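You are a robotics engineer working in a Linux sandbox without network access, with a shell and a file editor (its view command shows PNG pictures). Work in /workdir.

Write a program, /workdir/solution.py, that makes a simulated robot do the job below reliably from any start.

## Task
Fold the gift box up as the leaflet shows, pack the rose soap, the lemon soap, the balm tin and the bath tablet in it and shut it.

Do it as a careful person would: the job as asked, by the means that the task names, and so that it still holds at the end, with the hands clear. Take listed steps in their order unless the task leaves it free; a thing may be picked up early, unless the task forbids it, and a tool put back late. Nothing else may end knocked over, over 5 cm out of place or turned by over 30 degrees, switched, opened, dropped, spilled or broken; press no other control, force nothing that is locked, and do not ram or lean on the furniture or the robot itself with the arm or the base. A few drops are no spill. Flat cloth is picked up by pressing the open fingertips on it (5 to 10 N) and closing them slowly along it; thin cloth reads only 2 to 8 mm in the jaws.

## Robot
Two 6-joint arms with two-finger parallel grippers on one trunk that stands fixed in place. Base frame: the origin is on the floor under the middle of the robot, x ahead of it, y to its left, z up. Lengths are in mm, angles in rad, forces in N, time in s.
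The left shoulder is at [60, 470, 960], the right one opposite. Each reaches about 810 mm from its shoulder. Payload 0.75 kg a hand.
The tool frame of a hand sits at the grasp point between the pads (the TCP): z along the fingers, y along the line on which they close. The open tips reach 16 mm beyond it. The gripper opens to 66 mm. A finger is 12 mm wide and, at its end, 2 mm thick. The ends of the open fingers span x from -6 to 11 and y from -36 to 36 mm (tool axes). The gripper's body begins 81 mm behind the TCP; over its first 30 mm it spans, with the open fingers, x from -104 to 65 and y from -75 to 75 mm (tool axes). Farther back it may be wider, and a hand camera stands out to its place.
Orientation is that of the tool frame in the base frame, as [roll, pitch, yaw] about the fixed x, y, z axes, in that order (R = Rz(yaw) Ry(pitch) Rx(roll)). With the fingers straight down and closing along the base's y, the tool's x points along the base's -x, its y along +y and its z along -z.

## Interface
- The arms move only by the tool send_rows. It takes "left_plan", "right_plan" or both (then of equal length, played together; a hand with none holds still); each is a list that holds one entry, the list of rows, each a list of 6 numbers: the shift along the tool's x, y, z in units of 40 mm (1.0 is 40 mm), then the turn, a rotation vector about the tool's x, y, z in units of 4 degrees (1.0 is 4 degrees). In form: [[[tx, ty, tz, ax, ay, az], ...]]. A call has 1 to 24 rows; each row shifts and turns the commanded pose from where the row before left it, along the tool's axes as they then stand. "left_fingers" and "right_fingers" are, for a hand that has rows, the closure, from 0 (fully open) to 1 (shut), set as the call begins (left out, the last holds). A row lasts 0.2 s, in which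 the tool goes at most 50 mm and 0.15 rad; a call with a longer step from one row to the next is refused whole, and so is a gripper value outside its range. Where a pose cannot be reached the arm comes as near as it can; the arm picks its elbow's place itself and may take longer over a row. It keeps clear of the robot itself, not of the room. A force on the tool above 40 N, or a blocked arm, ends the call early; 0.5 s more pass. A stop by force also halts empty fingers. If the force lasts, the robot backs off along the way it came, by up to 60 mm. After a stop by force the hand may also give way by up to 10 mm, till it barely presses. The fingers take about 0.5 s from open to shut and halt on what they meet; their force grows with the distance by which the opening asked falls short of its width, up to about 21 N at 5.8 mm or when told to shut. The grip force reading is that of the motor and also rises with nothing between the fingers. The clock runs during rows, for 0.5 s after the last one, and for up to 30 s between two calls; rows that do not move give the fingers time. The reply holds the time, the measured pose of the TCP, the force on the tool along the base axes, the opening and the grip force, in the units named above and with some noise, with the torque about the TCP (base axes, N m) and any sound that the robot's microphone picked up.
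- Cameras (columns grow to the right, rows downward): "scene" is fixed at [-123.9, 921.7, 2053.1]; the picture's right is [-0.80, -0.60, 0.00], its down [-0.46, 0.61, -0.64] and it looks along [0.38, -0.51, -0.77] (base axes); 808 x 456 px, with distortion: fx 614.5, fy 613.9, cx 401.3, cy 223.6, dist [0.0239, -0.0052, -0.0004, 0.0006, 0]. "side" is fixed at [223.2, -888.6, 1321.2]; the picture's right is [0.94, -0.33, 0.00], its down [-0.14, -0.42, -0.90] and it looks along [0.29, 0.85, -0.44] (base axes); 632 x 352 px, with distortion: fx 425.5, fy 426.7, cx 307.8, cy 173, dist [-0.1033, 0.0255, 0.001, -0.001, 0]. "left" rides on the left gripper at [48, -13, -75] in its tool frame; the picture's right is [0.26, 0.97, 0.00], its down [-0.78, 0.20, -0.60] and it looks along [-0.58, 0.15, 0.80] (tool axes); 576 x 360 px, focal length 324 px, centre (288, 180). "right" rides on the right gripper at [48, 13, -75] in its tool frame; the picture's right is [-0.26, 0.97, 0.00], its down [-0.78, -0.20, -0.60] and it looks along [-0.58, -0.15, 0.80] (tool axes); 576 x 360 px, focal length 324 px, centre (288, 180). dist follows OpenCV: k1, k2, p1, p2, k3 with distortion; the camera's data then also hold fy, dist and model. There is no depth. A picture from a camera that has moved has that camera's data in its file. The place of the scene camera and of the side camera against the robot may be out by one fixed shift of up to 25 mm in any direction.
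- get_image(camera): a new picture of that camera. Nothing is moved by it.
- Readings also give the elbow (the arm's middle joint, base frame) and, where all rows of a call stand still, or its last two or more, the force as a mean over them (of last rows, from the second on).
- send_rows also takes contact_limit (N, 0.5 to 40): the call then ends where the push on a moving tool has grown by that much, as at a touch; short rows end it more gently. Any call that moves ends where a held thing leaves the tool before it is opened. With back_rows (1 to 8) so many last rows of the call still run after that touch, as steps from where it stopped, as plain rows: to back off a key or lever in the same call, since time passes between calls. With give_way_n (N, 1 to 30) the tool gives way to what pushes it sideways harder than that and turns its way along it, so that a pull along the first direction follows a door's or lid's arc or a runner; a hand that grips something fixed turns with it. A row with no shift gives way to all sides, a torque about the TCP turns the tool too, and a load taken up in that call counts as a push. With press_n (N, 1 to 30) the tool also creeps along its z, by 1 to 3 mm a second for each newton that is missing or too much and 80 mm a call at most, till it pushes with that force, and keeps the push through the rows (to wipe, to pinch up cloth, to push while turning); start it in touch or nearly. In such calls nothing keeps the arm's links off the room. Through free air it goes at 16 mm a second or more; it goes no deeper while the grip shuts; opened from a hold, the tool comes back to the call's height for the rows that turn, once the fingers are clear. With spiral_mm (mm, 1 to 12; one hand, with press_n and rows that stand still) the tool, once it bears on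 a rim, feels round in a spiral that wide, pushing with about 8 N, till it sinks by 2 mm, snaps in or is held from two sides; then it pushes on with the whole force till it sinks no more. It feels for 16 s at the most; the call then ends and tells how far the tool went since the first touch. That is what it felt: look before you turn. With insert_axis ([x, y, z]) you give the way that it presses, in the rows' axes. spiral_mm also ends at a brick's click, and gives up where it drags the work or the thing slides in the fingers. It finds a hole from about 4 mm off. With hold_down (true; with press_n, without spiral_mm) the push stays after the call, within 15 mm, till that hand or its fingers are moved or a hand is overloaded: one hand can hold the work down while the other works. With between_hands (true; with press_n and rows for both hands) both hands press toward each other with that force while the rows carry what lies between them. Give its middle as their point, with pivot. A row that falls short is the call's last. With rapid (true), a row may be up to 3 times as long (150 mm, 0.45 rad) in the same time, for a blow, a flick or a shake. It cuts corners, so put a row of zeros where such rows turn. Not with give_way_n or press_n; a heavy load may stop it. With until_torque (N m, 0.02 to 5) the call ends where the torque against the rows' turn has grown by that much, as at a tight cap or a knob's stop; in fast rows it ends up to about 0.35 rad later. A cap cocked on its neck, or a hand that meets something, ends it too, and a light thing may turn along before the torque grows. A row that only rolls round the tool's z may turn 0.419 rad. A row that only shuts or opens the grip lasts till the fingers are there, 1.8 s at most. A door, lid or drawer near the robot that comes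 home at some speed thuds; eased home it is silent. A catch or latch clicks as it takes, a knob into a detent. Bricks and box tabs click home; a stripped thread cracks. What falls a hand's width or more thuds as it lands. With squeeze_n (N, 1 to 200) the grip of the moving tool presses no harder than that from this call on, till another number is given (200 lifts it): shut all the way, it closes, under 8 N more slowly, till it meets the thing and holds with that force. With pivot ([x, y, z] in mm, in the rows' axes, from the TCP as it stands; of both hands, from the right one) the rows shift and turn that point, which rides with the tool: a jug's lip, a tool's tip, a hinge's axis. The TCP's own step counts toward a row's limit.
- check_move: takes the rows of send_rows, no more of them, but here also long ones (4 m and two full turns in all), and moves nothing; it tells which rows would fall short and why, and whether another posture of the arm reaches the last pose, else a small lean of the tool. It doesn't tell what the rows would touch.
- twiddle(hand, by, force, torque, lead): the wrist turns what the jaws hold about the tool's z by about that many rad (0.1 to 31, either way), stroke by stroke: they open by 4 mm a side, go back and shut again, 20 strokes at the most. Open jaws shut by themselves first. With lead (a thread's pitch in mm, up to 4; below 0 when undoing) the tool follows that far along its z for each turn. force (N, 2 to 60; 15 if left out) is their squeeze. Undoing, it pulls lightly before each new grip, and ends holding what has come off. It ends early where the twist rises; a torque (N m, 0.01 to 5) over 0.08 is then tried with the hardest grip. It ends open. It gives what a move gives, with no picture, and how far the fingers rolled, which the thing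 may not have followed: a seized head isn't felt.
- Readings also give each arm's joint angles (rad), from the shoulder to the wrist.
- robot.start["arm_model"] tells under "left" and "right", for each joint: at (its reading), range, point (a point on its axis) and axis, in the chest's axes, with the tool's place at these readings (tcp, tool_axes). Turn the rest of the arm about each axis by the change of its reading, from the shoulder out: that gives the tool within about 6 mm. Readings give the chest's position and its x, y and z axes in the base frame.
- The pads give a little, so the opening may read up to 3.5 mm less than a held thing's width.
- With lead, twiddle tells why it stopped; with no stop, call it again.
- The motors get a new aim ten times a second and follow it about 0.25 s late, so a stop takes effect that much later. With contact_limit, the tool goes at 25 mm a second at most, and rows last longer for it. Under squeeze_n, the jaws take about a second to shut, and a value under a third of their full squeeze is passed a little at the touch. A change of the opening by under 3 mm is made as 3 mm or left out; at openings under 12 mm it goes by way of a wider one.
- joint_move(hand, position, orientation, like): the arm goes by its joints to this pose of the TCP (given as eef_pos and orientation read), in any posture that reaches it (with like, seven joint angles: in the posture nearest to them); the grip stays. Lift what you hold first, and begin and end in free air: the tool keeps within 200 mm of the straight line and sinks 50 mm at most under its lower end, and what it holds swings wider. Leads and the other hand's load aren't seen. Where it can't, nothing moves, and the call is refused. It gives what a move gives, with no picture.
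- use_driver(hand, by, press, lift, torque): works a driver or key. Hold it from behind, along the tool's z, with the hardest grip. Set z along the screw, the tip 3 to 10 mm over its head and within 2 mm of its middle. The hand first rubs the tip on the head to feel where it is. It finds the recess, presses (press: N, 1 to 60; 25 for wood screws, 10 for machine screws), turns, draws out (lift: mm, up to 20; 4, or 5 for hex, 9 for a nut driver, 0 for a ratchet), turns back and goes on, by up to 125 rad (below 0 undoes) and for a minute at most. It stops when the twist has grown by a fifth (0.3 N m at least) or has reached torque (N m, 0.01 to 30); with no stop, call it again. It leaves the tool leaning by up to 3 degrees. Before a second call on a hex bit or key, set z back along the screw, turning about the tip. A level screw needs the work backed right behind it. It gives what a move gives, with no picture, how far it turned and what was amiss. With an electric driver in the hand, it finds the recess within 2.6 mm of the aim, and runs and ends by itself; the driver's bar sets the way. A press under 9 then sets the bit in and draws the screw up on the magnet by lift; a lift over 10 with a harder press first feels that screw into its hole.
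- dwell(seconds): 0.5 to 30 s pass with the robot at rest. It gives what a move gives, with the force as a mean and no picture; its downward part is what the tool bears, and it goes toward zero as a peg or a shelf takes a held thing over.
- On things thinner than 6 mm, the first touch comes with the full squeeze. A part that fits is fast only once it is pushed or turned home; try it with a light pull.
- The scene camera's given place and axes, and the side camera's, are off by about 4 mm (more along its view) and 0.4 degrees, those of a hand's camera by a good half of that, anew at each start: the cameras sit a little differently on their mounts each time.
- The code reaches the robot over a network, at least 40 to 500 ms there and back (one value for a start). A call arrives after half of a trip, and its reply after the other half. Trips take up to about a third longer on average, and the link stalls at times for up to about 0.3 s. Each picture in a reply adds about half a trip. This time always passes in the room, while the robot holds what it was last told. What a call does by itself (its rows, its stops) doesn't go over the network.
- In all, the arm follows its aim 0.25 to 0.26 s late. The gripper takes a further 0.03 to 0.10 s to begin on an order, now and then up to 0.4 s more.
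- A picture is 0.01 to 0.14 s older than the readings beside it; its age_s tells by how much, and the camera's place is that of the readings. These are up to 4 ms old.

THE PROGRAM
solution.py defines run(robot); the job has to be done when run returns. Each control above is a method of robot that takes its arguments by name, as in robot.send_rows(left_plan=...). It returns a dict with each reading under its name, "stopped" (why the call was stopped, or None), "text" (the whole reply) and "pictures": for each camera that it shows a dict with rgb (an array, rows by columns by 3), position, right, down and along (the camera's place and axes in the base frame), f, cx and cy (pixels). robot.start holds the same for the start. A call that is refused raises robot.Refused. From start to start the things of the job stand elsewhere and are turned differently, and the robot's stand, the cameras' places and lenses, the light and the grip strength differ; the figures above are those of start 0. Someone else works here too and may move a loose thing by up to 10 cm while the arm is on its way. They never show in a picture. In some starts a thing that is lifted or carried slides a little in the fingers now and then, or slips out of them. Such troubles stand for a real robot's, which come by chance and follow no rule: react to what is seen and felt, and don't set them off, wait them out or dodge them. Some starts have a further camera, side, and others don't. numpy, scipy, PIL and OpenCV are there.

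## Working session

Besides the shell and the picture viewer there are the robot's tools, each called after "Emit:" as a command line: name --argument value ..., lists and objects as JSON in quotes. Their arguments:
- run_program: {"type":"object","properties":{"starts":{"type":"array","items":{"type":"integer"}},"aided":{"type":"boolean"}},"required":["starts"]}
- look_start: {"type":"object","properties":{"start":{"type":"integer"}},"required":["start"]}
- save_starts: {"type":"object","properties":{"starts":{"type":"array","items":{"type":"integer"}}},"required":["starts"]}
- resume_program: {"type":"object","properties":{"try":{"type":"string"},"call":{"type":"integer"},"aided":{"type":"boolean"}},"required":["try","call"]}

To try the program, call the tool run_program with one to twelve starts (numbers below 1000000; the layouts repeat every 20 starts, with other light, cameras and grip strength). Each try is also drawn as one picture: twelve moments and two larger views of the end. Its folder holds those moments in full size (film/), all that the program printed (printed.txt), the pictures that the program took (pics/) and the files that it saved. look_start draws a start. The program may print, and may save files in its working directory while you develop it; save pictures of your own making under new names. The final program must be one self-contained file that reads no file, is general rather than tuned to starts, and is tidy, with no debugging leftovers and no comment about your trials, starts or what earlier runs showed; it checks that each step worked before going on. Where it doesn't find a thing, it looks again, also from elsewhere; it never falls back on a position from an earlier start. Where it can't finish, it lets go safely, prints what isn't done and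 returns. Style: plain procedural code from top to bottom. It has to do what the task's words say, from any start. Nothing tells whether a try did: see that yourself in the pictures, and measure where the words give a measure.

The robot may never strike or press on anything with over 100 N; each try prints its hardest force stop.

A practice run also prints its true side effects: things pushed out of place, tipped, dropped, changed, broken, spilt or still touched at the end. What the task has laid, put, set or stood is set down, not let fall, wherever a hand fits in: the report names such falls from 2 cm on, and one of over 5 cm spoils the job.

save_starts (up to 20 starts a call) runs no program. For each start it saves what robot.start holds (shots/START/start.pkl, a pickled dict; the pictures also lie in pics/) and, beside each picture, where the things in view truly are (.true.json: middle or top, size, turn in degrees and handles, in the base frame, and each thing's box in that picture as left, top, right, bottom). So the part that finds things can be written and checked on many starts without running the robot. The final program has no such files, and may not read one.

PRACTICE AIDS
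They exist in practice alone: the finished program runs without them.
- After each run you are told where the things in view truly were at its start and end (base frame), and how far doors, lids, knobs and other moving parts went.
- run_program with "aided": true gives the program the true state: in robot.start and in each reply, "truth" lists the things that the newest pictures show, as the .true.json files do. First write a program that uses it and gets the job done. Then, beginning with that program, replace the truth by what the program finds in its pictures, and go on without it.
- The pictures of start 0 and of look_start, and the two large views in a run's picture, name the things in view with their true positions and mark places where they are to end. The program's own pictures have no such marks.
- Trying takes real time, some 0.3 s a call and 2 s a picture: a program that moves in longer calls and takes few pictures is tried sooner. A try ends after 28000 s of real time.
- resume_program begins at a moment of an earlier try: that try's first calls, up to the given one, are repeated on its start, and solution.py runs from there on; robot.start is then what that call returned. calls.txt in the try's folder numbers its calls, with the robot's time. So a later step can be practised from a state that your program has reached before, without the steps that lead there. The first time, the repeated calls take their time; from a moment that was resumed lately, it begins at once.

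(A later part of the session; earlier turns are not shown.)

Emit:
resume_program --try "121_start114" --call 288 --aided true

```text
start 114: the program ran to its end; ended at 637 s after 39 calls; force stops 0; side effects: none; picture: runs/133_start114/film.png
truly, at the start (base frame, mm): gift box middle [510.0, -100.0, 839.0], turned 180.0 degrees; rose soap middle [527.0, 222.0, 847.0], turned -68.0 degrees; gift box inside top [510.0, -102.0, 841.0], turned 180.0 degrees; lemon soap middle [448.0, 119.0, 847.0], turned -87.0 degrees; balm tin middle [534.0, 134.0, 847.0], turned 6.0 degrees; bath tablet middle [451.0, 233.0, 847.0], turned -2.0 degrees; gift box right front ear middle [412.0, 5.0, 839.0], turned to -0.0 degrees (shut 90.0, open 0.0); gift box right side middle [412.0, -100.0, 839.0], turned to 0.0 degrees (shut 90.0, open 0.0); gift box right back ear middle [412.0, -203.0, 839.0], turned to 0.0 degrees (shut 90.0, open 0.0); gift box front wall middle [510.0, 3.0, 839.0], turned to -0.0 degrees (shut 90.0, open 0.0); gift box wall top middle [510.0, 28.0, 839.0], turned to 0.0 degrees (shut 90.0, open 0.0); gift box inner wall middle [510.0, 52.0, 839.0], turned to 0.0 degrees (shut 90.0, open 0.0); gift box back wall middle [510.0, -204.0, 839.0], turned to -0.0 degrees (shut 90.0, open 0.0); gift box right lid wing middle [422.0, -304.0, 839.0], turned to 0.0 degrees (shut 90.0, open 0.0); gift box left front ear middle [608.0, 5.0, 839.0], turned to -0.0 degrees (shut 90.0, open 0.0); gift box left side middle [608.0, -100.0, 839.0], turned to 0.0 degrees (shut 90.0, open 0.0)
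truly, at the end (base frame, mm): gift box middle [394.0, -38.0, 839.0], turned 178.0 degrees; rose soap middle [514.0, 353.0, 847.0], turned -89.0 degrees; gift box inside top [394.0, -40.0, 841.0], turned 178.0 degrees; lemon soap middle [400.0, 293.0, 847.0], turned -87.0 degrees; balm tin middle [475.0, 296.0, 847.0], turned -14.0 degrees; bath tablet middle [554.0, 299.0, 847.0], turned -3.0 degrees; gift box right back ear middle [339.0, -116.0, 861.0], turned to 86.1 degrees (shut 90.0, open 0.0); gift box left back ear middle [445.0, -119.0, 861.0], turned to 85.4 degrees (shut 90.0, open 0.0); gift box right side middle [317.0, -36.0, 861.0], turned to 88.6 degrees (shut 90.0, open 0.0); gift box left side middle [471.0, -40.0, 861.0], turned to 88.6 degrees (shut 90.0, open 0.0); gift box back wall middle [391.0, -141.0, 840.0], turned to 0.2 degrees (shut 90.0, open 0.0); gift box wall top middle [396.0, 41.0, 883.0], turned to 82.1 degrees (shut 90.0, open 0.0); gift box inner wall middle [396.0, 37.0, 862.0], turned to 96.8 degrees (shut 90.0, open 0.0); gift box front wall middle [396.0, 44.0, 861.0], turned to 89.4 degrees (shut 90.0, open 0.0); gift box right front ear middle [346.0, 42.0, 862.0], turned to 89.5 degrees (shut 90.0, open 0.0); gift box left front ear middle [446.0, 39.0, 862.0], turned to 89.5 degrees (shut 90.0, open 0.0)
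truly, parts that move: gift box right front ear turns from 90 (shut) to 0 (open) degrees: -0 at the start, -0 to 89.8 on the way, 89.5 at the end; gift box right side turns from 90 (shut) to 0 (open) degrees: 0 at the start, 0 to 88.6 on the way, 88.6 at the end; gift box right back ear turns from 90 (shut) to 0 (open) degrees: 0 at the start, 0 to 86.1 on the way, 86.1 at the end; gift box front wall turns from 90 (shut) to 0 (open) degrees: -0 at the start, -0 to 89.9 on the way, 89.4 at the end; gift box wall top turns from 90 (shut) to 0 (open) degrees: 0 at the start, 0 to 82.7 on the way, 82.1 at the end; gift box inner wall turns from 90 (shut) to 0 (open) degrees: 0 at the start, 0 to 108 on the way, 96.8 at the end; gift box back wall turns from 90 (shut) to 0 (open) degrees: -0 at the start, -0 to 0.4 on the way, 0.2 at the end; gift box right lid wing turns from 90 (shut) to 0 (open) degrees: 0 at the start, 0 to 0 on the way, 0 at the end
```

```bash
cd /workdir; cat $(ls -d runs/* | tail -1)/out.txt | cut -c1-150 | head -60; cat src/*.py > solution.py
```

```text
191 r[-113 -669 289] e[0 0 -1] o66 box(395,-35 y-1 t0) box(395,-35 y-1 t0)
192 l[-133 463 229] e[2 -1 1] o66 top=54 inner=54
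193 r[0 -28 30] e[0 1 0] o0 fbe=85 nbe=86 far=83 near=83 ffe=86 nfe=84 front=52
194 r[0 -28 10] e[-2 2 0] o0
196 LOOK left n8 hits172 0.74 m0.01 s[81, 70, 54] [395.4 -40.1 840.6  -1.4] inner=48/54 ffe=81/86 top=58/54
-- roll_front
198 l[0 84 27] e[-4 -1 -3] o66 front=86 nfe=90 ffe=90
199 l[0 84 27] e[-4 -3 -1] o43 box(394,-38 y-1 t0) top=49 inner=52
200 l[0 84 30] e[-5 -2 -8] o43 inner=61 top=54
201 l[0 45 35] e[-6 3 -18] o39 inner=84 front=87 top=59 near=86 far=86
202 l[0 49 28] e[-7 3 -20] o36 top=64
203 l[0 54 22] e[-8 1 -19] o31 inner=87 top=67
204 l[0 60 17] e[-8 -3 -14] o24 inner=91
208 l[0 67 15] e[-8 -2 -12] o16 inner=99 front=89 top=72 near=88 far=88 !!stopped in row 2 (left hand): the held thing left the tool; the commanded po
212 l[0 73 14] e[-8 -3 -11] o11 inner=108 !!stopped in row 2 (left hand): the held thing left the tool; the commanded pose is now the measured one inn
213 l[0 78 13] e[-8 -2 -9] o8 top=79
214 grip l 18->18.2 inner=99
215 l[0 78 28] e[2 0 1] o18
216 grip l 0->8.9
217 l[0 78 12] e[-4 -2 -9] o9 top=83 !!heard: click, click
218 grip l 0->8.6
219 l[0 78 12] e[-4 -2 -9] o9
220 grip l 30->30.5 inner=97
223 LOOK left n8 hits169 0.66 m0.01 s[67, -65, -68] [395.6 -41.9 840.4  -1.8] nbe=91/86 nfe=84/90 ffe=81/90
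224 r[-3 -21 80] e[-1 2 1] o0
## 6@224:O
== checkpoint 7 call 224
## END t636 back 0 lid 0 flap 0 {'fbe': 85, 'nbe': 86}
```

```bash
cd /workdir; cat src/*.py > solution.py; cp solution.py dev/clean_v6.py; rm -rf dev/src_v6; cp -r src dev/src_v6; python3 -m py_compile solution.py && (python3 -m pyflakes solution.py 2>/dev/null; grep -n "print(\|open(\|pickle\|truth" solution.py); wc solution.py
```

```text
1666:            print(f'Stopped, since {trouble}. Not done:', ', '.join(name for name, *_ in STEPS[number:]))
1669:    print('The box is folded, packed and shut.')
 1669 10121 75974 solution.py
```

Emit:
run_program --starts '[120,121,122,123,124,125,126,127,128,134]'

```text
start 120: the program ran to its end; ended at 993 s after 436 calls; force stops 1, the hardest at 40 N; side effects: none; picture: runs/134_start120/film.png
truly, at the start (base frame, mm): gift box middle [532.0, -156.0, 839.0], turned -173.0 degrees; rose soap middle [555.0, 175.0, 847.0], turned -71.0 degrees; gift box inside top [532.0, -158.0, 841.0], turned -173.0 degrees; lemon soap middle [451.0, 73.0, 847.0], turned -69.0 degrees; balm tin middle [529.0, 85.0, 847.0], turned -6.0 degrees; bath tablet middle [468.0, 184.0, 847.0], turned 10.0 degrees; gift box right front ear middle [422.0, -64.0, 839.0], turned to -0.0 degrees (shut 90.0, open 0.0); gift box right side middle [435.0, -168.0, 839.0], turned to 0.0 degrees (shut 90.0, open 0.0); gift box front wall middle [519.0, -53.0, 839.0], turned to -0.0 degrees (shut 90.0, open 0.0); gift box wall top middle [516.0, -29.0, 839.0], turned to 0.0 degrees (shut 90.0, open 0.0); gift box right back ear middle [448.0, -270.0, 839.0], turned to 0.0 degrees (shut 90.0, open 0.0); gift box inner wall middle [513.0, -4.0, 839.0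], turned to 0.0 degrees (shut 90.0, open 0.0); gift box back wall middle [545.0, -258.0, 839.0], turned to -0.0 degrees (shut 90.0, open 0.0); gift box left front ear middle [616.0, -39.0, 839.0], turned to -0.0 degrees (shut 90.0, open 0.0); gift box left side middle [630.0, -144.0, 839.0], turned to 0.0 degrees (shut 90.0, open 0.0); gift box right lid wing middle [470.0, -370.0, 839.0], turned to 0.0 degrees (shut 90.0, open 0.0)
truly, at the end (base frame, mm): gift box middle [443.0, 47.0, 839.0], turned -179.0 degrees; rose soap middle [474.0, 15.0, 850.0], turned -89.0 degrees; gift box inside top [443.0, 45.0, 841.0], turned -179.0 degrees; lemon soap middle [412.0, 15.0, 850.0], turned -90.0 degrees; balm tin middle [411.0, 74.0, 850.0], turned -26.0 degrees; bath tablet middle [473.0, 75.0, 850.0], turned 11.0 degrees; gift box right front ear middle [392.0, 125.0, 861.0], turned to 89.5 degrees (shut 90.0, open 0.0); gift box wall top middle [441.0, 126.0, 883.0], turned to 89.3 degrees (shut 90.0, open 0.0); gift box front wall middle [441.0, 129.0, 861.0], turned to 89.4 degrees (shut 90.0, open 0.0); gift box inner wall middle [442.0, 122.0, 861.0], turned to 91.3 degrees (shut 90.0, open 0.0); gift box lid flap middle [442.0, 118.0, 865.0], turned to 84.8 degrees (shut 90.0, open 0.0); gift box left front ear middle [491.0, 126.0, 861.0], turned to 89.5 degrees (shut 90.0, open 0.0); wax pot's bail middle [675.0, -480.0, 899.0], turned to -0.0 degrees (shut 0.0, open 180.0)
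truly, parts that move: gift box right front ear turns from 90 (shut) to 0 (open) degrees: -0 at the start, -70.9 to 165 on the way, 89.5 at the end; gift box right side turns from 90 (shut) to 0 (open) degrees: 0 at the start, 0 to 158.5 on the way, 89.1 at the end; gift box front wall turns from 90 (shut) to 0 (open) degrees: -0 at the start, -0 to 90.1 on the way, 89.4 at the end; gift box wall top turns from 90 (shut) to 0 (open) degrees: 0 at the start, -0.1 to 114.1 on the way, 89.3 at the end; gift box right back ear turns from 90 (shut) to 0 (open) degrees: 0 at the start, -65.3 to 164.7 on the way, 89.3 at the end; gift box inner wall turns from 90 (shut) to 0 (open) degrees: 0 at the start, 0 to 107.2 on the way, 91.3 at the end; gift box back wall turns from 90 (shut) to 0 (open) degrees: -0 at the start, -1.4 to 90.6 on the way, 86.8 at the end; gift box left front ear turns from 90 (shut) to 0 (open) degrees: -0 at the start, -53.8 to 164.1 on the way, 89.5 at the end
The box is folded, packed and shut.

start 121: the program ran to its end; ended at 1021 s after 420 calls; force stops 0; side effects: none; picture: runs/134_start121/film.png
truly, at the start (base frame, mm): gift box middle [529.0, -156.0, 839.0], turned -172.0 degrees; rose soap middle [530.0, 162.0, 847.0], turned -100.0 degrees; gift box inside top [529.0, -158.0, 841.0], turned -172.0 degrees; lemon soap middle [453.0, 98.0, 847.0], turned -86.0 degrees; balm tin middle [557.0, 71.0, 847.0], turned 4.0 degrees; bath tablet middle [455.0, 170.0, 847.0], turned 14.0 degrees; gift box right front ear middle [418.0, -64.0, 839.0], turned to -0.0 degrees (shut 90.0, open 0.0); gift box right side middle [432.0, -169.0, 839.0], turned to 0.0 degrees (shut 90.0, open 0.0); gift box front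 wall middle [516.0, -54.0, 839.0], turned to -0.0 degrees (shut 90.0, open 0.0); gift box wall top middle [512.0, -29.0, 839.0], turned to 0.0 degrees (shut 90.0, open 0.0); gift box inner wall middle [509.0, -5.0, 839.0], turned to 0.0 degrees (shut 90.0, open 0.0); gift box right back ear middle [446.0, -271.0, 839.0], turned to 0.0 degrees (shut 90.0, open 0.0); gift box back wall middle [543.0, -258.0, 839.0], turned to -0.0 degrees (shut 90.0, open 0.0); gift box left front ear middle [612.0, -39.0, 839.0], turned to -0.0 degrees (shut 90.0, open 0.0); gift box left side middle [627.0, -143.0, 839.0], turned to 0.0 degrees (shut 90.0, open 0.0); gift box right lid wing middle [469.0, -370.0, 839.0], turned to 0.0 degrees (shut 90.0, open 0.0)
truly, at the end (base frame, mm): gift box middle [442.0, 46.0, 839.0], turned -179.0 degrees; rose soap middle [473.0, 13.0, 850.0], turned -89.0 degrees; gift box inside top [442.0, 44.0, 841.0], turned -179.0 degrees; lemon soap middle [412.0, 13.0, 850.0], turned -89.0 degrees; balm tin middle [412.0, 72.0, 850.0], turned -11.0 degrees; bath tablet middle [470.0, 74.0, 850.0], turned 13.0 degrees; gift box right front ear middle [392.0, 124.0, 861.0], turned to 89.5 degrees (shut 90.0, open 0.0); gift box wall top middle [441.0, 125.0, 883.0], turned to 89.3 degrees (shut 90.0, open 0.0); gift box front wall middle [441.0, 128.0, 861.0], turned to 89.4 degrees (shut 90.0, open 0.0); gift box inner wall middle [441.0, 121.0, 861.0], turned to 91.3 degrees (shut 90.0, open 0.0); gift box lid flap middle [442.0, 117.0, 865.0], turned to 85.6 degrees (shut 90.0, open 0.0); gift box left front ear middle [491.0, 125.0, 861.0], turned to 89.5 degrees (shut 90.0, open 0.0); wax pot's bail middle [675.0, -480.0, 899.0], turned to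 -0.0 degrees (shut 0.0, open 180.0)
truly, parts that move: gift box right front ear turns from 90 (shut) to 0 (open) degrees: -0 at the start, -68.8 to 166.2 on the way, 89.5 at the end; gift box right side turns from 90 (shut) to 0 (open) degrees: 0 at the start, 0 to 157.8 on the way, 89.1 at the end; gift box front wall turns from 90 (shut) to 0 (open) degrees: -0 at the start, -0 to 91.1 on the way, 89.4 at the end; gift box wall top turns from 90 (shut) to 0 (open) degrees: 0 at the start, -0.1 to 112.3 on the way, 89.3 at the end; gift box inner wall turns from 90 (shut) to 0 (open) degrees: 0 at the start, 0 to 97.3 on the way, 91.3 at the end; gift box right back ear turns from 90 (shut) to 0 (open) degrees: 0 at the start, -64.3 to 165.1 on the way, 89.3 at the end; gift box back wall turns from 90 (shut) to 0 (open) degrees: -0 at the start, -1.4 to 90.6 on the way, 87.6 at the end; gift box left front ear turns from 90 (shut) to 0 (open) degrees: -0 at the start, -52.3 to 167.4 on the way, 89.5 at the end
The box is folded, packed and shut.

start 122: the program ran to its end; ended at 1011 s after 442 calls; force stops 1, the hardest at 41 N; side effects: none; picture: runs/134_start122/film.png
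truly, at the start (base frame, mm): gift box middle [384.0, -102.0, 839.0], turned -171.0 degrees; rose soap middle [444.0, 224.0, 847.0], turned -110.0 degrees; gift box inside top [384.0, -103.0, 841.0], turned -171.0 degrees; lemon soap middle [360.0, 144.0, 847.0], turned -77.0 degrees; balm tin middle [444.0, 143.0, 847.0], turned 8.0 degrees; bath tablet middle [351.0, 236.0, 847.0], turned -13.0 degrees; gift box right front ear middle [271.0, -12.0, 839.0], turned to -0.0 degrees (shut 90.0, open 0.0); gift box right side middle [287.0, -117.0, 839.0], turned to 0.0 degrees (shut 90.0, open 0.0); gift box front wall middle [368.0, 1.0, 839.0], turned to -0.0 degrees (shut 90.0, open 0.0); gift box wall top middle [364.0, 25.0, 839.0], turned to 0.0 degrees (shut 90.0, open 0.0); gift box inner wall middle [361.0, 49.0, 839.0], turned to 0.0 degrees (shut 90.0, open 0.0); gift box right back ear middle [303.0, -218.0, 839.0], turned to 0.0 degrees (shut 90.0, open 0.0); gift box back wall middle [400.0, -204.0, 839.0], turned to -0.0 degrees (shut 90.0, open 0.0); gift box left front ear middle [465.0, 18.0, 839.0], turned to -0.0 degrees (shut 90.0, open 0.0); gift box left side middle [481.0, -87.0, 839.0], turned to 0.0 degrees (shut 90.0, open 0.0); UV steriliser start button middle [544.0, 300.0, 868.0], slid to -0.0 (shut 0.0, open 2.0)
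truly, at the end (base frame, mm): gift box middle [379.0, -33.0, 840.0], turned 180.0 degrees; rose soap middle [410.0, 351.0, 847.0], turned -90.0 degrees; gift box inside top [379.0, -35.0, 841.0], turned 180.0 degrees; lemon soap middle [373.0, 292.0, 847.0], turned -90.0 degrees; balm tin middle [296.0, 294.0, 847.0], turned 9.0 degrees; bath tablet middle [452.0, 294.0, 847.0], turned -12.0 degrees; gift box lid flap middle [377.0, -328.0, 840.0], turned to 0.2 degrees (shut 90.0, open 0.0); gift box right lid wing middle [289.0, -237.0, 840.0], turned to 0.1 degrees (shut 90.0, open 0.0); gift box lid middle [378.0, -234.0, 840.0], turned to -0.0 degrees (shut 90.0, open 0.0); wax pot's bail middle [575.0, -430.0, 899.0], turned to -0.0 degrees (shut 0.0, open 180.0); gift box left lid wing middle [466.0, -238.0, 840.0], turned to 1.2 degrees (shut 90.0, open 0.0); gift box right back ear middle [323.0, -113.0, 864.0], turned to 84.4 degrees (shut 90.0, open 0.0); UV steriliser lid middle [599.0, 370.0, 905.0], turned to -0.0 degrees (shut 0.0, open 105.0); gift box back wall middle [378.0, -137.0, 840.0], turned to 0.0 degrees (shut 90.0, open 0.0); wax pot middle [610.0, -430.0, 871.0], turned -90.0 degrees; UV steriliser middle [600.0, 370.0, 868.0], turned -90.0 degrees
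truly, parts that move: gift box right front ear turns from 90 (shut) to 0 (open) degrees: -0 at the start, -42.3 to 166 on the way, 68.2 at the end; gift box right side turns from 90 (shut) to 0 (open) degrees: 0 at the start, 0 to 149.3 on the way, 82 at the end; gift box front wall turns from 90 (shut) to 0 (open) degrees: -0 at the start, -0 to 90.6 on the way, 12.9 at the end; gift box wall top turns from 90 (shut) to 0 (open) degrees: 0 at the start, -0.1 to 116.4 on the way, 25.9 at the end; gift box inner wall turns from 90 (shut) to 0 (open) degrees: 0 at the start, 0 to 126.3 on the way, 53.3 at the end; gift box right back ear turns from 90 (shut) to 0 (open) degrees: 0 at the start, -42.2 to 164.6 on the way, 84.4 at the end; gift box back wall turns from 90 (shut) to 0 (open) degrees: -0 at the start, -1.5 to 4 on the way, 0 at the end; gift box left front ear turns from 90 (shut) to 0 (open) degrees: -0 at the start, -71.8 to 168.1 on the way, 89 at the end
Stopped, since the front wall would not lock. Not done: the front wall, the back wall, the near wing, the far wing, the flap, packing, shutting

start 123: the program ran to its end; ended at 952 s after 409 calls; force stops 0; side effects: none; picture: runs/134_start123/film.png
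truly, at the start (base frame, mm): gift box middle [382.0, -101.0, 839.0], turned -176.0 degrees; rose soap middle [408.0, 237.0, 847.0], turned -88.0 degrees; gift box inside top [382.0, -103.0, 841.0], turned -176.0 degrees; lemon soap middle [317.0, 146.0, 847.0], turned -88.0 degrees; balm tin middle [408.0, 141.0, 847.0], turned 4.0 degrees; bath tablet middle [307.0, 236.0, 847.0], turned -11.0 degrees; gift box right front ear middle [277.0, -2.0, 839.0], turned to -0.0 degrees (shut 90.0, open 0.0); gift box right side middle [284.0, -107.0, 839.0], turned to 0.0 degrees (shut 90.0, open 0.0); gift box front wall middle [375.0, 2.0, 839.0], turned to -0.0 degrees (shut 90.0, open 0.0); gift box wall top middle [374.0, 27.0, 839.0], turned to 0.0 degrees (shut 90.0, open 0.0); gift box inner wall middle [372.0, 52.0, 839.0], turned to 0.0 degrees (shut 90.0, open 0.0); gift box right back ear middle [292.0, -210.0, 839.0], turned to 0.0 degrees (shut 90.0, open 0.0); gift box left front ear middle [473.0, 11.0, 839.0], turned to -0.0 degrees (shut 90.0, open 0.0); gift box back wall middle [389.0, -204.0, 839.0], turned to -0.0 degrees (shut 90.0, open 0.0); gift box left side middle [480.0, -94.0, 839.0], turned to 0.0 degrees (shut 90.0, open 0.0); UV steriliser start button middle [494.0, 300.0, 868.0], slid to -0.0 (shut 0.0, open 2.0)
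truly, at the end (base frame, mm): gift box middle [341.0, 41.0, 839.0], turned -180.0 degrees; rose soap middle [371.0, 4.0, 850.0], turned -89.0 degrees; gift box inside top [341.0, 39.0, 841.0], turned -180.0 degrees; lemon soap middle [310.0, 5.0, 850.0], turned -90.0 degrees; balm tin middle [311.0, 65.0, 850.0], turned 6.0 degrees; bath tablet middle [372.0, 62.0, 850.0], turned -9.0 degrees; wax pot's bail middle [525.0, -430.0, 899.0], turned to -0.0 degrees (shut 0.0, open 180.0); UV steriliser lid middle [549.0, 370.0, 905.0], turned to -0.0 degrees (shut 0.0, open 105.0); UV steriliser middle [550.0, 370.0, 868.0], turned -90.0 degrees; wax pot middle [560.0, -430.0, 871.0], turned -90.0 degrees; gift box wall top middle [341.0, 119.0, 883.0], turned to 88.3 degrees (shut 90.0, open 0.0); gift box right front ear middle [291.0, 119.0, 861.0], turned to 89.5 degrees (shut 90.0, open 0.0); gift box front wall middle [341.0, 123.0, 861.0], turned to 89.4 degrees (shut 90.0, open 0.0); gift box inner wall middle [341.0, 116.0, 861.0], turned to 92.3 degrees (shut 90.0, open 0.0); gift box lid flap middle [341.0, 112.0, 865.0], turned to 87.0 degrees (shut 90.0, open 0.0); electric nail buffer power button middle [555.0, -590.0, 860.0], slid to -0.0 (shut 0.0, open 2.0)
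truly, parts that move: gift box right front ear turns from 90 (shut) to 0 (open) degrees: -0 at the start, -66.5 to 164.7 on the way, 89.5 at the end; gift box right side turns from 90 (shut) to 0 (open) degrees: 0 at the start, 0 to 157.1 on the way, 89 at the end; gift box front wall turns from 90 (shut) to 0 (open) degrees: -0 at the start, -0 to 90.6 on the way, 89.4 at the end; gift box wall top turns from 90 (shut) to 0 (open) degrees: 0 at the start, 0 to 118.6 on the way, 88.3 at the end; gift box inner wall turns from 90 (shut) to 0 (open) degrees: 0 at the start, 0 to 111.2 on the way, 92.3 at the end; gift box right back ear turns from 90 (shut) to 0 (open) degrees: 0 at the start, -62.5 to 166.4 on the way, 89.4 at the end; gift box left front ear turns from 90 (shut) to 0 (open) degrees: -0 at the start, -73.9 to 166.2 on the way, 89.5 at the end; gift box back wall turns from 90 (shut) to 0 (open) degrees: -0 at the start, -1.4 to 90.6 on the way, 88.9 at the end
The box is folded, packed and shut.

start 124: the program ran to its end; ended at 1075 s after 439 calls; force stops 1, the hardest at 40 N; side effects: none; picture: runs/134_start124/film.png
truly, at the start (base frame, mm): gift box middle [335.0, -254.0, 839.0], turned -169.0 degrees; rose soap middle [393.0, 54.0, 847.0], turned -87.0 degrees; gift box inside top [335.0, -255.0, 841.0], turned -169.0 degrees; lemon soap middle [304.0, -17.0, 847.0], turned -83.0 degrees; balm tin middle [404.0, -11.0, 847.0], turned 5.0 degrees; bath tablet middle [320.0, 83.0, 847.0], turned -5.0 degrees; gift box front wall middle [316.0, -152.0, 839.0], turned to -0.0 degrees (shut 90.0, open 0.0); gift box left side middle [431.0, -236.0, 839.0], turned to 0.0 degrees (shut 90.0, open 0.0); gift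 box right side middle [238.0, -272.0, 839.0], turned to 0.0 degrees (shut 90.0, open 0.0); gift box back wall middle [354.0, -355.0, 839.0], turned to -0.0 degrees (shut 90.0, open 0.0); gift box wall top middle [311.0, -128.0, 839.0], turned to 0.0 degrees (shut 90.0, open 0.0); gift box left front ear middle [412.0, -132.0, 839.0], turned to -0.0 degrees (shut 90.0, open 0.0); gift box right front ear middle [219.0, -168.0, 839.0], turned to -0.0 degrees (shut 90.0, open 0.0); gift box inner wall middle [307.0, -104.0, 839.0], turned to 0.0 degrees (shut 90.0, open 0.0); gift box left back ear middle [450.0, -336.0, 839.0], turned to 0.0 degrees (shut 90.0, open 0.0); gift box right back ear middle [258.0, -373.0, 839.0], turned to 0.0 degrees (shut 90.0, open 0.0)
truly, at the end (base frame, mm): gift box middle [340.0, 42.0, 839.0], turned -179.0 degrees; rose soap middle [368.0, 11.0, 850.0], turned -90.0 degrees; gift box inside top [340.0, 40.0, 841.0], turned -179.0 degrees; lemon soap middle [307.0, 10.0, 850.0], turned -90.0 degrees; balm tin middle [307.0, 69.0, 850.0], turned 6.0 degrees; bath tablet middle [366.0, 71.0, 850.0], turned -5.0 degrees; wax pot's bail middle [525.0, -580.0, 899.0], turned to -0.0 degrees (shut 0.0, open 180.0); gift box wall top middle [339.0, 120.0, 883.0], turned to 87.4 degrees (shut 90.0, open 0.0); gift box right front ear middle [289.0, 120.0, 861.0], turned to 89.5 degrees (shut 90.0, open 0.0); gift box front wall middle [339.0, 124.0, 861.0], turned to 89.4 degrees (shut 90.0, open 0.0); spectacles middle [580.0, -450.0, 848.0], turned -90.0 degrees; UV steriliser lid middle [549.0, 220.0, 905.0], turned to -0.0 degrees (shut 0.0, open 105.0); gift box inner wall middle [339.0, 117.0, 862.0], turned to 93.2 degrees (shut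 90.0, open 0.0); gift box lid flap middle [339.0, 113.0, 866.0], turned to 85.0 degrees (shut 90.0, open 0.0); steamer nozzle middle [646.0, -350.0, 1003.0], turned to -0.0 degrees (shut 0.0, open 30.0); wax pot middle [560.0, -580.0, 871.0], turned -90.0 degrees
truly, parts that move: gift box front wall turns from 90 (shut) to 0 (open) degrees: -0 at the start, -0 to 90.9 on the way, 89.4 at the end; gift box left side turns from 90 (shut) to 0 (open) degrees: 0 at the start, 0 to 159.8 on the way, 89.4 at the end; gift box right side turns from 90 (shut) to 0 (open) degrees: 0 at the start, 0 to 158.3 on the way, 89.1 at the end; gift box back wall turns from 90 (shut) to 0 (open) degrees: -0 at the start, -1.4 to 90.6 on the way, 86.8 at the end; gift box wall top turns from 90 (shut) to 0 (open) degrees: 0 at the start, 0 to 117.7 on the way, 87.4 at the end; gift box left front ear turns from 90 (shut) to 0 (open) degrees: -0 at the start, -74.6 to 165.4 on the way, 89.5 at the end; gift box right front ear turns from 90 (shut) to 0 (open) degrees: -0 at the start, -70.3 to 164.9 on the way, 89.5 at the end; gift box inner wall turns from 90 (shut) to 0 (open) degrees: 0 at the start, 0 to 98 on the way, 93.2 at the end
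The box is folded, packed and shut.

start 125: the program ran to its end; ended at 1340 s after 569 calls; force stops 0; side effects: none; picture: runs/134_start125/film.png
truly, at the start (base frame, mm): gift box middle [410.0, -100.0, 839.0], turned 180.0 degrees; rose soap middle [441.0, 216.0, 847.0], turned -105.0 degrees; gift box inside top [410.0, -102.0, 841.0], turned 180.0 degrees; lemon soap middle [341.0, 139.0, 847.0], turned -80.0 degrees; balm tin middle [426.0, 142.0, 847.0], turned -7.0 degrees; bath tablet middle [355.0, 224.0, 847.0], turned -4.0 degrees; gift box right front ear middle [312.0, 5.0, 839.0], turned to -0.0 degrees (shut 90.0, open 0.0); gift box right side middle [312.0, -100.0, 839.0], turned to 0.0 degrees (shut 90.0, open 0.0); gift box front wall middle [410.0, 3.0, 839.0], turned to -0.0 degrees (shut 90.0, open 0.0); gift box wall top middle [410.0, 28.0, 839.0], turned to 0.0 degrees (shut 90.0, open 0.0); gift box inner wall middle [410.0, 52.0, 839.0], turned to 0.0 degrees (shut 90.0, open 0.0); gift box right back ear middle [312.0, -203.0, 839.0], turned to 0.0 degrees (shut 90.0, open 0.0); gift box back wall middle [410.0, -204.0, 839.0], turned to -0.0 degrees (shut 90.0, open 0.0); UV steriliser start button middle [543.0, 300.0, 868.0], slid to -0.0 (shut 0.0, open 2.0); gift box left front ear middle [508.0, 5.0, 839.0], turned to -0.0 degrees (shut 90.0, open 0.0); gift box left side middle [508.0, -100.0, 839.0], turned to 0.0 degrees (shut 90.0, open 0.0)
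truly, at the end (base frame, mm): gift box middle [391.0, 42.0, 839.0], turned -180.0 degrees; rose soap middle [419.0, 9.0, 850.0], turned -90.0 degrees; gift box inside top [391.0, 40.0, 841.0], turned -180.0 degrees; lemon soap middle [358.0, 8.0, 850.0], turned -90.0 degrees; balm tin middle [361.0, 67.0, 850.0], turned -7.0 degrees; bath tablet middle [484.0, 375.0, 858.0], turned -55.0 degrees; gift box lid flap middle [392.0, -194.0, 974.0], turned to 51.0 degrees (shut 90.0, open 0.0); gift box right lid wing middle [321.0, -129.0, 920.0], turned to 94.9 degrees (shut 90.0, open 0.0); wax pot's bail middle [575.0, -430.0, 899.0], turned to -0.0 degrees (shut 0.0, open 180.0); gift box lid middle [391.0, -137.0, 906.0], turned to 19.5 degrees (shut 90.0, open 0.0); UV steriliser start button middle [543.0, 300.0, 868.0], slid to -0.0 (shut 0.0, open 2.0); UV steriliser lid middle [599.0, 370.0, 905.0], turned to -0.0 degrees (shut 0.0, open 105.0); gift box right front ear middle [341.0, 120.0, 862.0], turned to 89.9 degrees (shut 90.0, open 0.0); gift box wall top middle [391.0, 120.0, 883.0], turned to 83.9 degrees (shut 90.0, open 0.0); gift box left lid wing middle [462.0, -128.0, 920.0], turned to 93.8 degrees (shut 90.0, open 0.0); gift box front wall middle [391.0, 124.0, 861.0], turned to 89.4 degrees (shut 90.0, open 0.0)
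truly, parts that move: gift box right front ear turns from 90 (shut) to 0 (open) degrees: -0 at the start, -69 to 165.8 on the way, 89.9 at the end; gift box right side turns from 90 (shut) to 0 (open) degrees: 0 at the start, 0 to 157.9 on the way, 88.6 at the end; gift box front wall turns from 90 (shut) to 0 (open) degrees: -0 at the start, -0 to 90.2 on the way, 89.4 at the end; gift box wall top turns from 90 (shut) to 0 (open) degrees: 0 at the start, 0 to 117.3 on the way, 83.9 at the end; gift box inner wall turns from 90 (shut) to 0 (open) degrees: 0 at the start, 0 to 99.5 on the way, 95.1 at the end; gift box right back ear turns from 90 (shut) to 0 (open) degrees: 0 at the start, -65.3 to 169.3 on the way, 88.9 at the end; gift box back wall turns from 90 (shut) to 0 (open) degrees: -0 at the start, -1.4 to 71.4 on the way, 21.9 at the end; UV steriliser start button slides from 0 (shut) to 2 (open) mm: -0 at the start, -0 to -0 on the way, -0 at the end
Stopped, since the bath tablet was not found. Not done: packing, shutting

start 126: the program ran to its end; ended at 950 s after 416 calls; force stops 0; side effects: none; picture: runs/134_start126/film.png
truly, at the start (base frame, mm): gift box middle [366.0, -205.0, 839.0], turned -176.0 degrees; rose soap middle [400.0, 134.0, 847.0], turned -86.0 degrees; gift box inside top [366.0, -207.0, 841.0], turned -176.0 degrees; lemon soap middle [323.0, 42.0, 847.0], turned -84.0 degrees; balm tin middle [392.0, 39.0, 847.0], turned 3.0 degrees; bath tablet middle [321.0, 109.0, 847.0], turned 4.0 degrees; gift box right side middle [268.0, -212.0, 839.0], turned to 0.0 degrees (shut 90.0, open 0.0); gift box right front ear middle [261.0, -107.0, 839.0], turned to -0.0 degrees (shut 90.0, open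 0.0); gift box front wall middle [359.0, -102.0, 839.0], turned to -0.0 degrees (shut 90.0, open 0.0); gift box wall top middle [357.0, -77.0, 839.0], turned to 0.0 degrees (shut 90.0, open 0.0); gift box inner wall middle [355.0, -53.0, 839.0], turned to 0.0 degrees (shut 90.0, open 0.0); gift box right back ear middle [276.0, -314.0, 839.0], turned to 0.0 degrees (shut 90.0, open 0.0); gift box back wall middle [374.0, -308.0, 839.0], turned to -0.0 degrees (shut 90.0, open 0.0); gift box left side middle [464.0, -198.0, 839.0], turned to 0.0 degrees (shut 90.0, open 0.0); gift box left front ear middle [456.0, -93.0, 839.0], turned to -0.0 degrees (shut 90.0, open 0.0); gift box leaflet middle [586.0, -116.0, 977.0], turned -90.0 degrees
truly, at the end (base frame, mm): gift box middle [343.0, 49.0, 839.0], turned -180.0 degrees; rose soap middle [373.0, 16.0, 850.0], turned -91.0 degrees; gift box inside top [343.0, 48.0, 841.0], turned -180.0 degrees; lemon soap middle [313.0, 16.0, 850.0], turned -90.0 degrees; balm tin middle [312.0, 74.0, 850.0], turned 7.0 degrees; bath tablet middle [374.0, 77.0, 850.0], turned 5.0 degrees; wax pot's bail middle [525.0, -530.0, 899.0], turned to -0.0 degrees (shut 0.0, open 180.0); UV steriliser lid middle [549.0, 270.0, 905.0], turned to -0.0 degrees (shut 0.0, open 105.0); gift box wall top middle [343.0, 128.0, 883.0], turned to 89.4 degrees (shut 90.0, open 0.0); gift box right front ear middle [293.0, 128.0, 861.0], turned to 89.5 degrees (shut 90.0, open 0.0); gift box front wall middle [343.0, 131.0, 861.0], turned to 89.4 degrees (shut 90.0, open 0.0); wax pot middle [560.0, -530.0, 871.0], turned -90.0 degrees; gift box inner wall middle [343.0, 125.0, 861.0], turned to 91.2 degrees (shut 90.0, open 0.0); UV steriliser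 start button middle [493.0, 200.0, 868.0], slid to -0.0 (shut 0.0, open 2.0); gift box lid flap middle [343.0, 120.0, 865.0], turned to 85.0 degrees (shut 90.0, open 0.0); spectacles middle [580.0, -400.0, 848.0], turned -90.0 degrees
truly, parts that move: gift box right side turns from 90 (shut) to 0 (open) degrees: 0 at the start, 0 to 158.3 on the way, 89.1 at the end; gift box right front ear turns from 90 (shut) to 0 (open) degrees: -0 at the start, -70.5 to 168.6 on the way, 89.5 at the end; gift box front wall turns from 90 (shut) to 0 (open) degrees: -0 at the start, -0 to 90.9 on the way, 89.4 at the end; gift box wall top turns from 90 (shut) to 0 (open) degrees: 0 at the start, 0 to 118 on the way, 89.4 at the end; gift box inner wall turns from 90 (shut) to 0 (open) degrees: 0 at the start, 0 to 106.5 on the way, 91.2 at the end; gift box right back ear turns from 90 (shut) to 0 (open) degrees: 0 at the start, -63.9 to 165.3 on the way, 89.3 at the end; gift box back wall turns from 90 (shut) to 0 (open) degrees: -0 at the start, -1.4 to 90.6 on the way, 87 at the end; gift box left side turns from 90 (shut) to 0 (open) degrees: 0 at the start, 0 to 159.8 on the way, 89.1 at the end
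The box is folded, packed and shut.

start 127: the program ran to its end; ended at 1037 s after 452 calls; force stops 1, the hardest at 40 N; side effects: none; picture: runs/134_start127/film.png
truly, at the start (base frame, mm): gift box middle [410.0, -200.0, 839.0], turned 180.0 degrees; rose soap middle [425.0, 133.0, 847.0], turned -74.0 degrees; gift box inside top [410.0, -202.0, 841.0], turned 180.0 degrees; lemon soap middle [355.0, 33.0, 847.0], turned -89.0 degrees; balm tin middle [439.0, 38.0, 847.0], turned -26.0 degrees; bath tablet middle [354.0, 130.0, 847.0], turned -15.0 degrees; gift box right side middle [312.0, -200.0, 839.0], turned to 0.0 degrees (shut 90.0, open 0.0); gift box back wall middle [410.0, -304.0, 839.0], turned to -0.0 degrees (shut 90.0, open 0.0); gift box right back ear middle [312.0, -303.0, 839.0], turned to 0.0 degrees (shut 90.0, open 0.0); gift box front wall middle [410.0, -97.0, 839.0], turned to -0.0 degrees (shut 90.0, open 0.0); gift box right front ear middle [312.0, -95.0, 839.0], turned to -0.0 degrees (shut 90.0, open 0.0); gift box wall top middle [410.0, -72.0, 839.0], turned to 0.0 degrees (shut 90.0, open 0.0); gift box left side middle [508.0, -200.0, 839.0], turned to 0.0 degrees (shut 90.0, open 0.0); gift box inner wall middle [410.0, -48.0, 839.0], turned to 0.0 degrees (shut 90.0, open 0.0); gift box left back ear middle [508.0, -303.0, 839.0], turned to 0.0 degrees (shut 90.0, open 0.0); gift box left front ear middle [508.0, -95.0, 839.0], turned to -0.0 degrees (shut 90.0, open 0.0)
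truly, at the end (base frame, mm): gift box middle [383.0, 39.0, 839.0], turned -180.0 degrees; rose soap middle [412.0, 9.0, 850.0], turned -89.0 degrees; gift box inside top [383.0, 37.0, 841.0], turned -180.0 degrees; lemon soap middle [351.0, 4.0, 850.0], turned -90.0 degrees; balm tin middle [350.0, 64.0, 850.0], turned -27.0 degrees; wax pot's bail middle [575.0, -530.0, 899.0], turned to -0.0 degrees (shut 0.0, open 180.0); gift box wall top middle [383.0, 117.0, 883.0], turned to 87.9 degrees (shut 90.0, open 0.0); gift box right front ear middle [333.0, 117.0, 861.0], turned to 89.5 degrees (shut 90.0, open 0.0); gift box front wall middle [383.0, 120.0, 861.0], turned to 89.4 degrees (shut 90.0, open 0.0); gift box inner wall middle [383.0, 114.0, 862.0], turned to 92.7 degrees (shut 90.0, open 0.0); gift box lid flap middle [383.0, 109.0, 866.0], turned to 85.5 degrees (shut 90.0, open 0.0); UV steriliser lid middle [599.0, 270.0, 905.0], turned to -0.0 degrees (shut 0.0, open 105.0); wax pot middle [610.0, -530.0, 871.0], turned -90.0 degrees; gift box left front ear middle [433.0, 117.0, 861.0], turned to 89.5 degrees (shut 90.0, open 0.0); UV steriliser start button middle [543.0, 200.0, 868.0], slid to -0.0 (shut 0.0, open 2.0); nail drawer middle [450.0, -508.0, 703.0], slid to 0.0 (shut 0.0, open 360.0)
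truly, parts that move: gift box right side turns from 90 (shut) to 0 (open) degrees: 0 at the start, 0 to 150.3 on the way, 89 at the end; gift box back wall turns from 90 (shut) to 0 (open) degrees: -0 at the start, -1.5 to 90.6 on the way, 87.4 at the end; gift box right back ear turns from 90 (shut) to 0 (open) degrees: 0 at the start, -45.4 to 164.7 on the way, 89.3 at the end; gift box front wall turns from 90 (shut) to 0 (open) degrees: -0 at the start, -0 to 91.3 on the way, 89.4 at the end; gift box right front ear turns from 90 (shut) to 0 (open) degrees: -0 at the start, -45.4 to 165.8 on the way, 89.5 at the end; gift box wall top turns from 90 (shut) to 0 (open) degrees: 0 at the start, -0.1 to 111.5 on the way, 87.9 at the end; gift box left side turns from 90 (shut) to 0 (open) degrees: 0 at the start, 0 to 157.7 on the way, 88.8 at the end; gift box inner wall turns from 90 (shut) to 0 (open) degrees: 0 at the start, -0.1 to 107.2 on the way, 92.7 at the end
The box is folded, packed and shut.

start 128: the program ran to its end; ended at 325 s after 172 calls; force stops 0; side effects: none; picture: runs/134_start128/film.png
truly, at the start (base frame, mm): gift box middle [506.0, -102.0, 839.0], turned -174.0 degrees; rose soap middle [534.0, 238.0, 847.0], turned -75.0 degrees; gift box inside top [507.0, -104.0, 841.0], turned -174.0 degrees; lemon soap middle [446.0, 140.0, 847.0], turned -83.0 degrees; balm tin middle [543.0, 137.0, 847.0], turned -11.0 degrees; bath tablet middle [454.0, 218.0, 847.0], turned -18.0 degrees; gift box right side middle [409.0, -112.0, 839.0], turned to 0.0 degrees (shut 90.0, open 0.0); gift box right front ear middle [398.0, -7.0, 839.0], turned to -0.0 degrees (shut 90.0, open 0.0); gift box right back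 ear middle [419.0, -214.0, 839.0], turned to 0.0 degrees (shut 90.0, open 0.0); gift box front wall middle [496.0, 1.0, 839.0], turned to -0.0 degrees (shut 90.0, open 0.0); gift box back wall middle [517.0, -205.0, 839.0], turned to -0.0 degrees (shut 90.0, open 0.0); gift box wall top middle [494.0, 25.0, 839.0], turned to 0.0 degrees (shut 90.0, open 0.0); gift box inner wall middle [491.0, 50.0, 839.0], turned to 0.0 degrees (shut 90.0, open 0.0); gift box right lid wing middle [439.0, -314.0, 839.0], turned to 0.0 degrees (shut 90.0, open 0.0); gift box left side middle [604.0, -92.0, 839.0], turned to 0.0 degrees (shut 90.0, open 0.0); gift box lid middle [526.0, -302.0, 839.0], turned to 0.0 degrees (shut 90.0, open 0.0)
truly, at the end (base frame, mm): gift box middle [506.0, -102.0, 839.0], turned -174.0 degrees; rose soap middle [558.0, 292.0, 847.0], turned -90.0 degrees; gift box inside top [507.0, -104.0, 841.0], turned -174.0 degrees; lemon soap middle [477.0, 292.0, 847.0], turned -90.0 degrees; balm tin middle [508.0, 174.0, 858.0], turned 101.0 degrees; bath tablet middle [519.0, 349.0, 847.0], turned -18.0 degrees; gift box right lid wing middle [439.0, -314.0, 839.0], turned to 0.0 degrees (shut 90.0, open 0.0); gift box right back ear middle [419.0, -214.0, 839.0], turned to 0.0 degrees (shut 90.0, open 0.0); gift box lid flap middle [536.0, -395.0, 839.0], turned to 0.0 degrees (shut 90.0, open 0.0); gift box lid middle [526.0, -302.0, 839.0], turned to 0.0 degrees (shut 90.0, open 0.0); gift box back wall middle [517.0, -205.0, 839.0], turned to -0.0 degrees (shut 90.0, open 0.0); gift box right side middle [409.0, -112.0, 839.0], turned to 0.0 degrees (shut 90.0, open 0.0); gift box left lid wing middle [615.0, -296.0, 839.0], turned to 0.0 degrees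 (shut 90.0, open 0.0); wax pot's bail middle [675.0, -430.0, 899.0], turned to -0.0 degrees (shut 0.0, open 180.0)
truly, parts that move: gift box right side turns from 90 (shut) to 0 (open) degrees: 0 at the start, 0 to 0 on the way, 0 at the end; gift box right front ear turns from 90 (shut) to 0 (open) degrees: -0 at the start, -0 to -0 on the way, -0 at the end; gift box right back ear turns from 90 (shut) to 0 (open) degrees: 0 at the start, 0 to 0 on the way, 0 at the end; gift box front wall turns from 90 (shut) to 0 (open) degrees: -0 at the start, -0 to -0 on the way, -0 at the end; gift box back wall turns from 90 (shut) to 0 (open) degrees: -0 at the start, -0 to -0 on the way, -0 at the end; gift box wall top turns from 90 (shut) to 0 (open) degrees: 0 at the start, 0 to 0 on the way, 0 at the end; gift box inner wall turns from 90 (shut) to 0 (open) degrees: 0 at the start, 0 to 0 on the way, 0 at the end; gift box right lid wing turns from 90 (shut) to 0 (open) degrees: 0 at the start, 0 to 0 on the way, 0 at the end
Stopped, since the balm tin was not found. Not done: making room, the near side, the far side, the back ears, the front ears, the front wall, the back wall, the near wing, the far wing, the flap, packing, shutting

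start 134: the program ran to its end; ended at 1034 s after 406 calls; force stops 0; side effects: none; picture: runs/134_start134/film.png
truly, at the start (base frame, mm): gift box middle [510.0, -100.0, 839.0], turned 180.0 degrees; rose soap middle [527.0, 222.0, 847.0], turned -68.0 degrees; gift box inside top [510.0, -102.0, 841.0], turned 180.0 degrees; lemon soap middle [448.0, 119.0, 847.0], turned -87.0 degrees; balm tin middle [534.0, 134.0, 847.0], turned 6.0 degrees; bath tablet middle [451.0, 233.0, 847.0], turned -2.0 degrees; gift box right side middle [412.0, -100.0, 839.0], turned to 0.0 degrees (shut 90.0, open 0.0); gift box right back ear middle [412.0, -203.0, 839.0], turned to 0.0 degrees (shut 90.0, open 0.0); gift box right front ear middle [412.0, 5.0, 839.0], turned to -0.0 degrees (shut 90.0, open 0.0); gift box back wall middle [510.0, -204.0, 839.0], turned to -0.0 degrees (shut 90.0, open 0.0); gift box front wall middle [510.0, 3.0, 839.0], turned to -0.0 degrees (shut 90.0, open 0.0); gift box right lid wing middle [422.0, -304.0, 839.0], turned to 0.0 degrees (shut 90.0, open 0.0); gift box wall top middle [510.0, 28.0, 839.0], turned to 0.0 degrees (shut 90.0, open 0.0); gift box inner wall middle [510.0, 52.0, 839.0], turned to 0.0 degrees (shut 90.0, open 0.0); gift box lid middle [510.0, -302.0, 839.0], turned to 0.0 degrees (shut 90.0, open 0.0); gift box left side middle [608.0, -100.0, 839.0], turned to 0.0 degrees (shut 90.0, open 0.0)
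truly, at the end (base frame, mm): gift box middle [440.0, 48.0, 839.0], turned -180.0 degrees; rose soap middle [469.0, 14.0, 850.0], turned -90.0 degrees; gift box inside top [440.0, 46.0, 841.0], turned -180.0 degrees; lemon soap middle [409.0, 15.0, 850.0], turned -89.0 degrees; balm tin middle [408.0, 72.0, 850.0], turned -13.0 degrees; bath tablet middle [469.0, 75.0, 850.0], turned -2.0 degrees; gift box right front ear middle [390.0, 126.0, 861.0], turned to 89.5 degrees (shut 90.0, open 0.0); gift box wall top middle [440.0, 126.0, 883.0], turned to 87.3 degrees (shut 90.0, open 0.0); gift box front wall middle [440.0, 130.0, 861.0], turned to 89.4 degrees (shut 90.0, open 0.0); gift box inner wall middle [440.0, 123.0, 862.0], turned to 93.3 degrees (shut 90.0, open 0.0); gift box lid flap middle [440.0, 118.0, 865.0], turned to 85.0 degrees (shut 90.0, open 0.0); gift box left front ear middle [490.0, 127.0, 861.0], turned to 89.5 degrees (shut 90.0, open 0.0); wax pot's bail middle [675.0, -430.0, 899.0], turned to -0.0 degrees (shut 0.0, open 180.0)
truly, parts that move: gift box right side turns from 90 (shut) to 0 (open) degrees: 0 at the start, 0 to 158 on the way, 89.1 at the end; gift box right back ear turns from 90 (shut) to 0 (open) degrees: 0 at the start, -64.7 to 166.6 on the way, 89.4 at the end; gift box right front ear turns from 90 (shut) to 0 (open) degrees: -0 at the start, -69.2 to 166 on the way, 89.5 at the end; gift box back wall turns from 90 (shut) to 0 (open) degrees: -0 at the start, -1.4 to 90.6 on the way, 86.9 at the end; gift box front wall turns from 90 (shut) to 0 (open) degrees: -0 at the start, -0 to 90 on the way, 89.4 at the end; gift box right lid wing turns from 90 (shut) to 0 (open) degrees: 0 at the start, 0 to 172 on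 the way, 92.9 at the end; gift box wall top turns from 90 (shut) to 0 (open) degrees: 0 at the start, 0 to 97.2 on the way, 87.3 at the end; gift box inner wall turns from 90 (shut) to 0 (open) degrees: 0 at the start, 0 to 110.6 on the way, 93.3 at the end
The box is folded, packed and shut.
```

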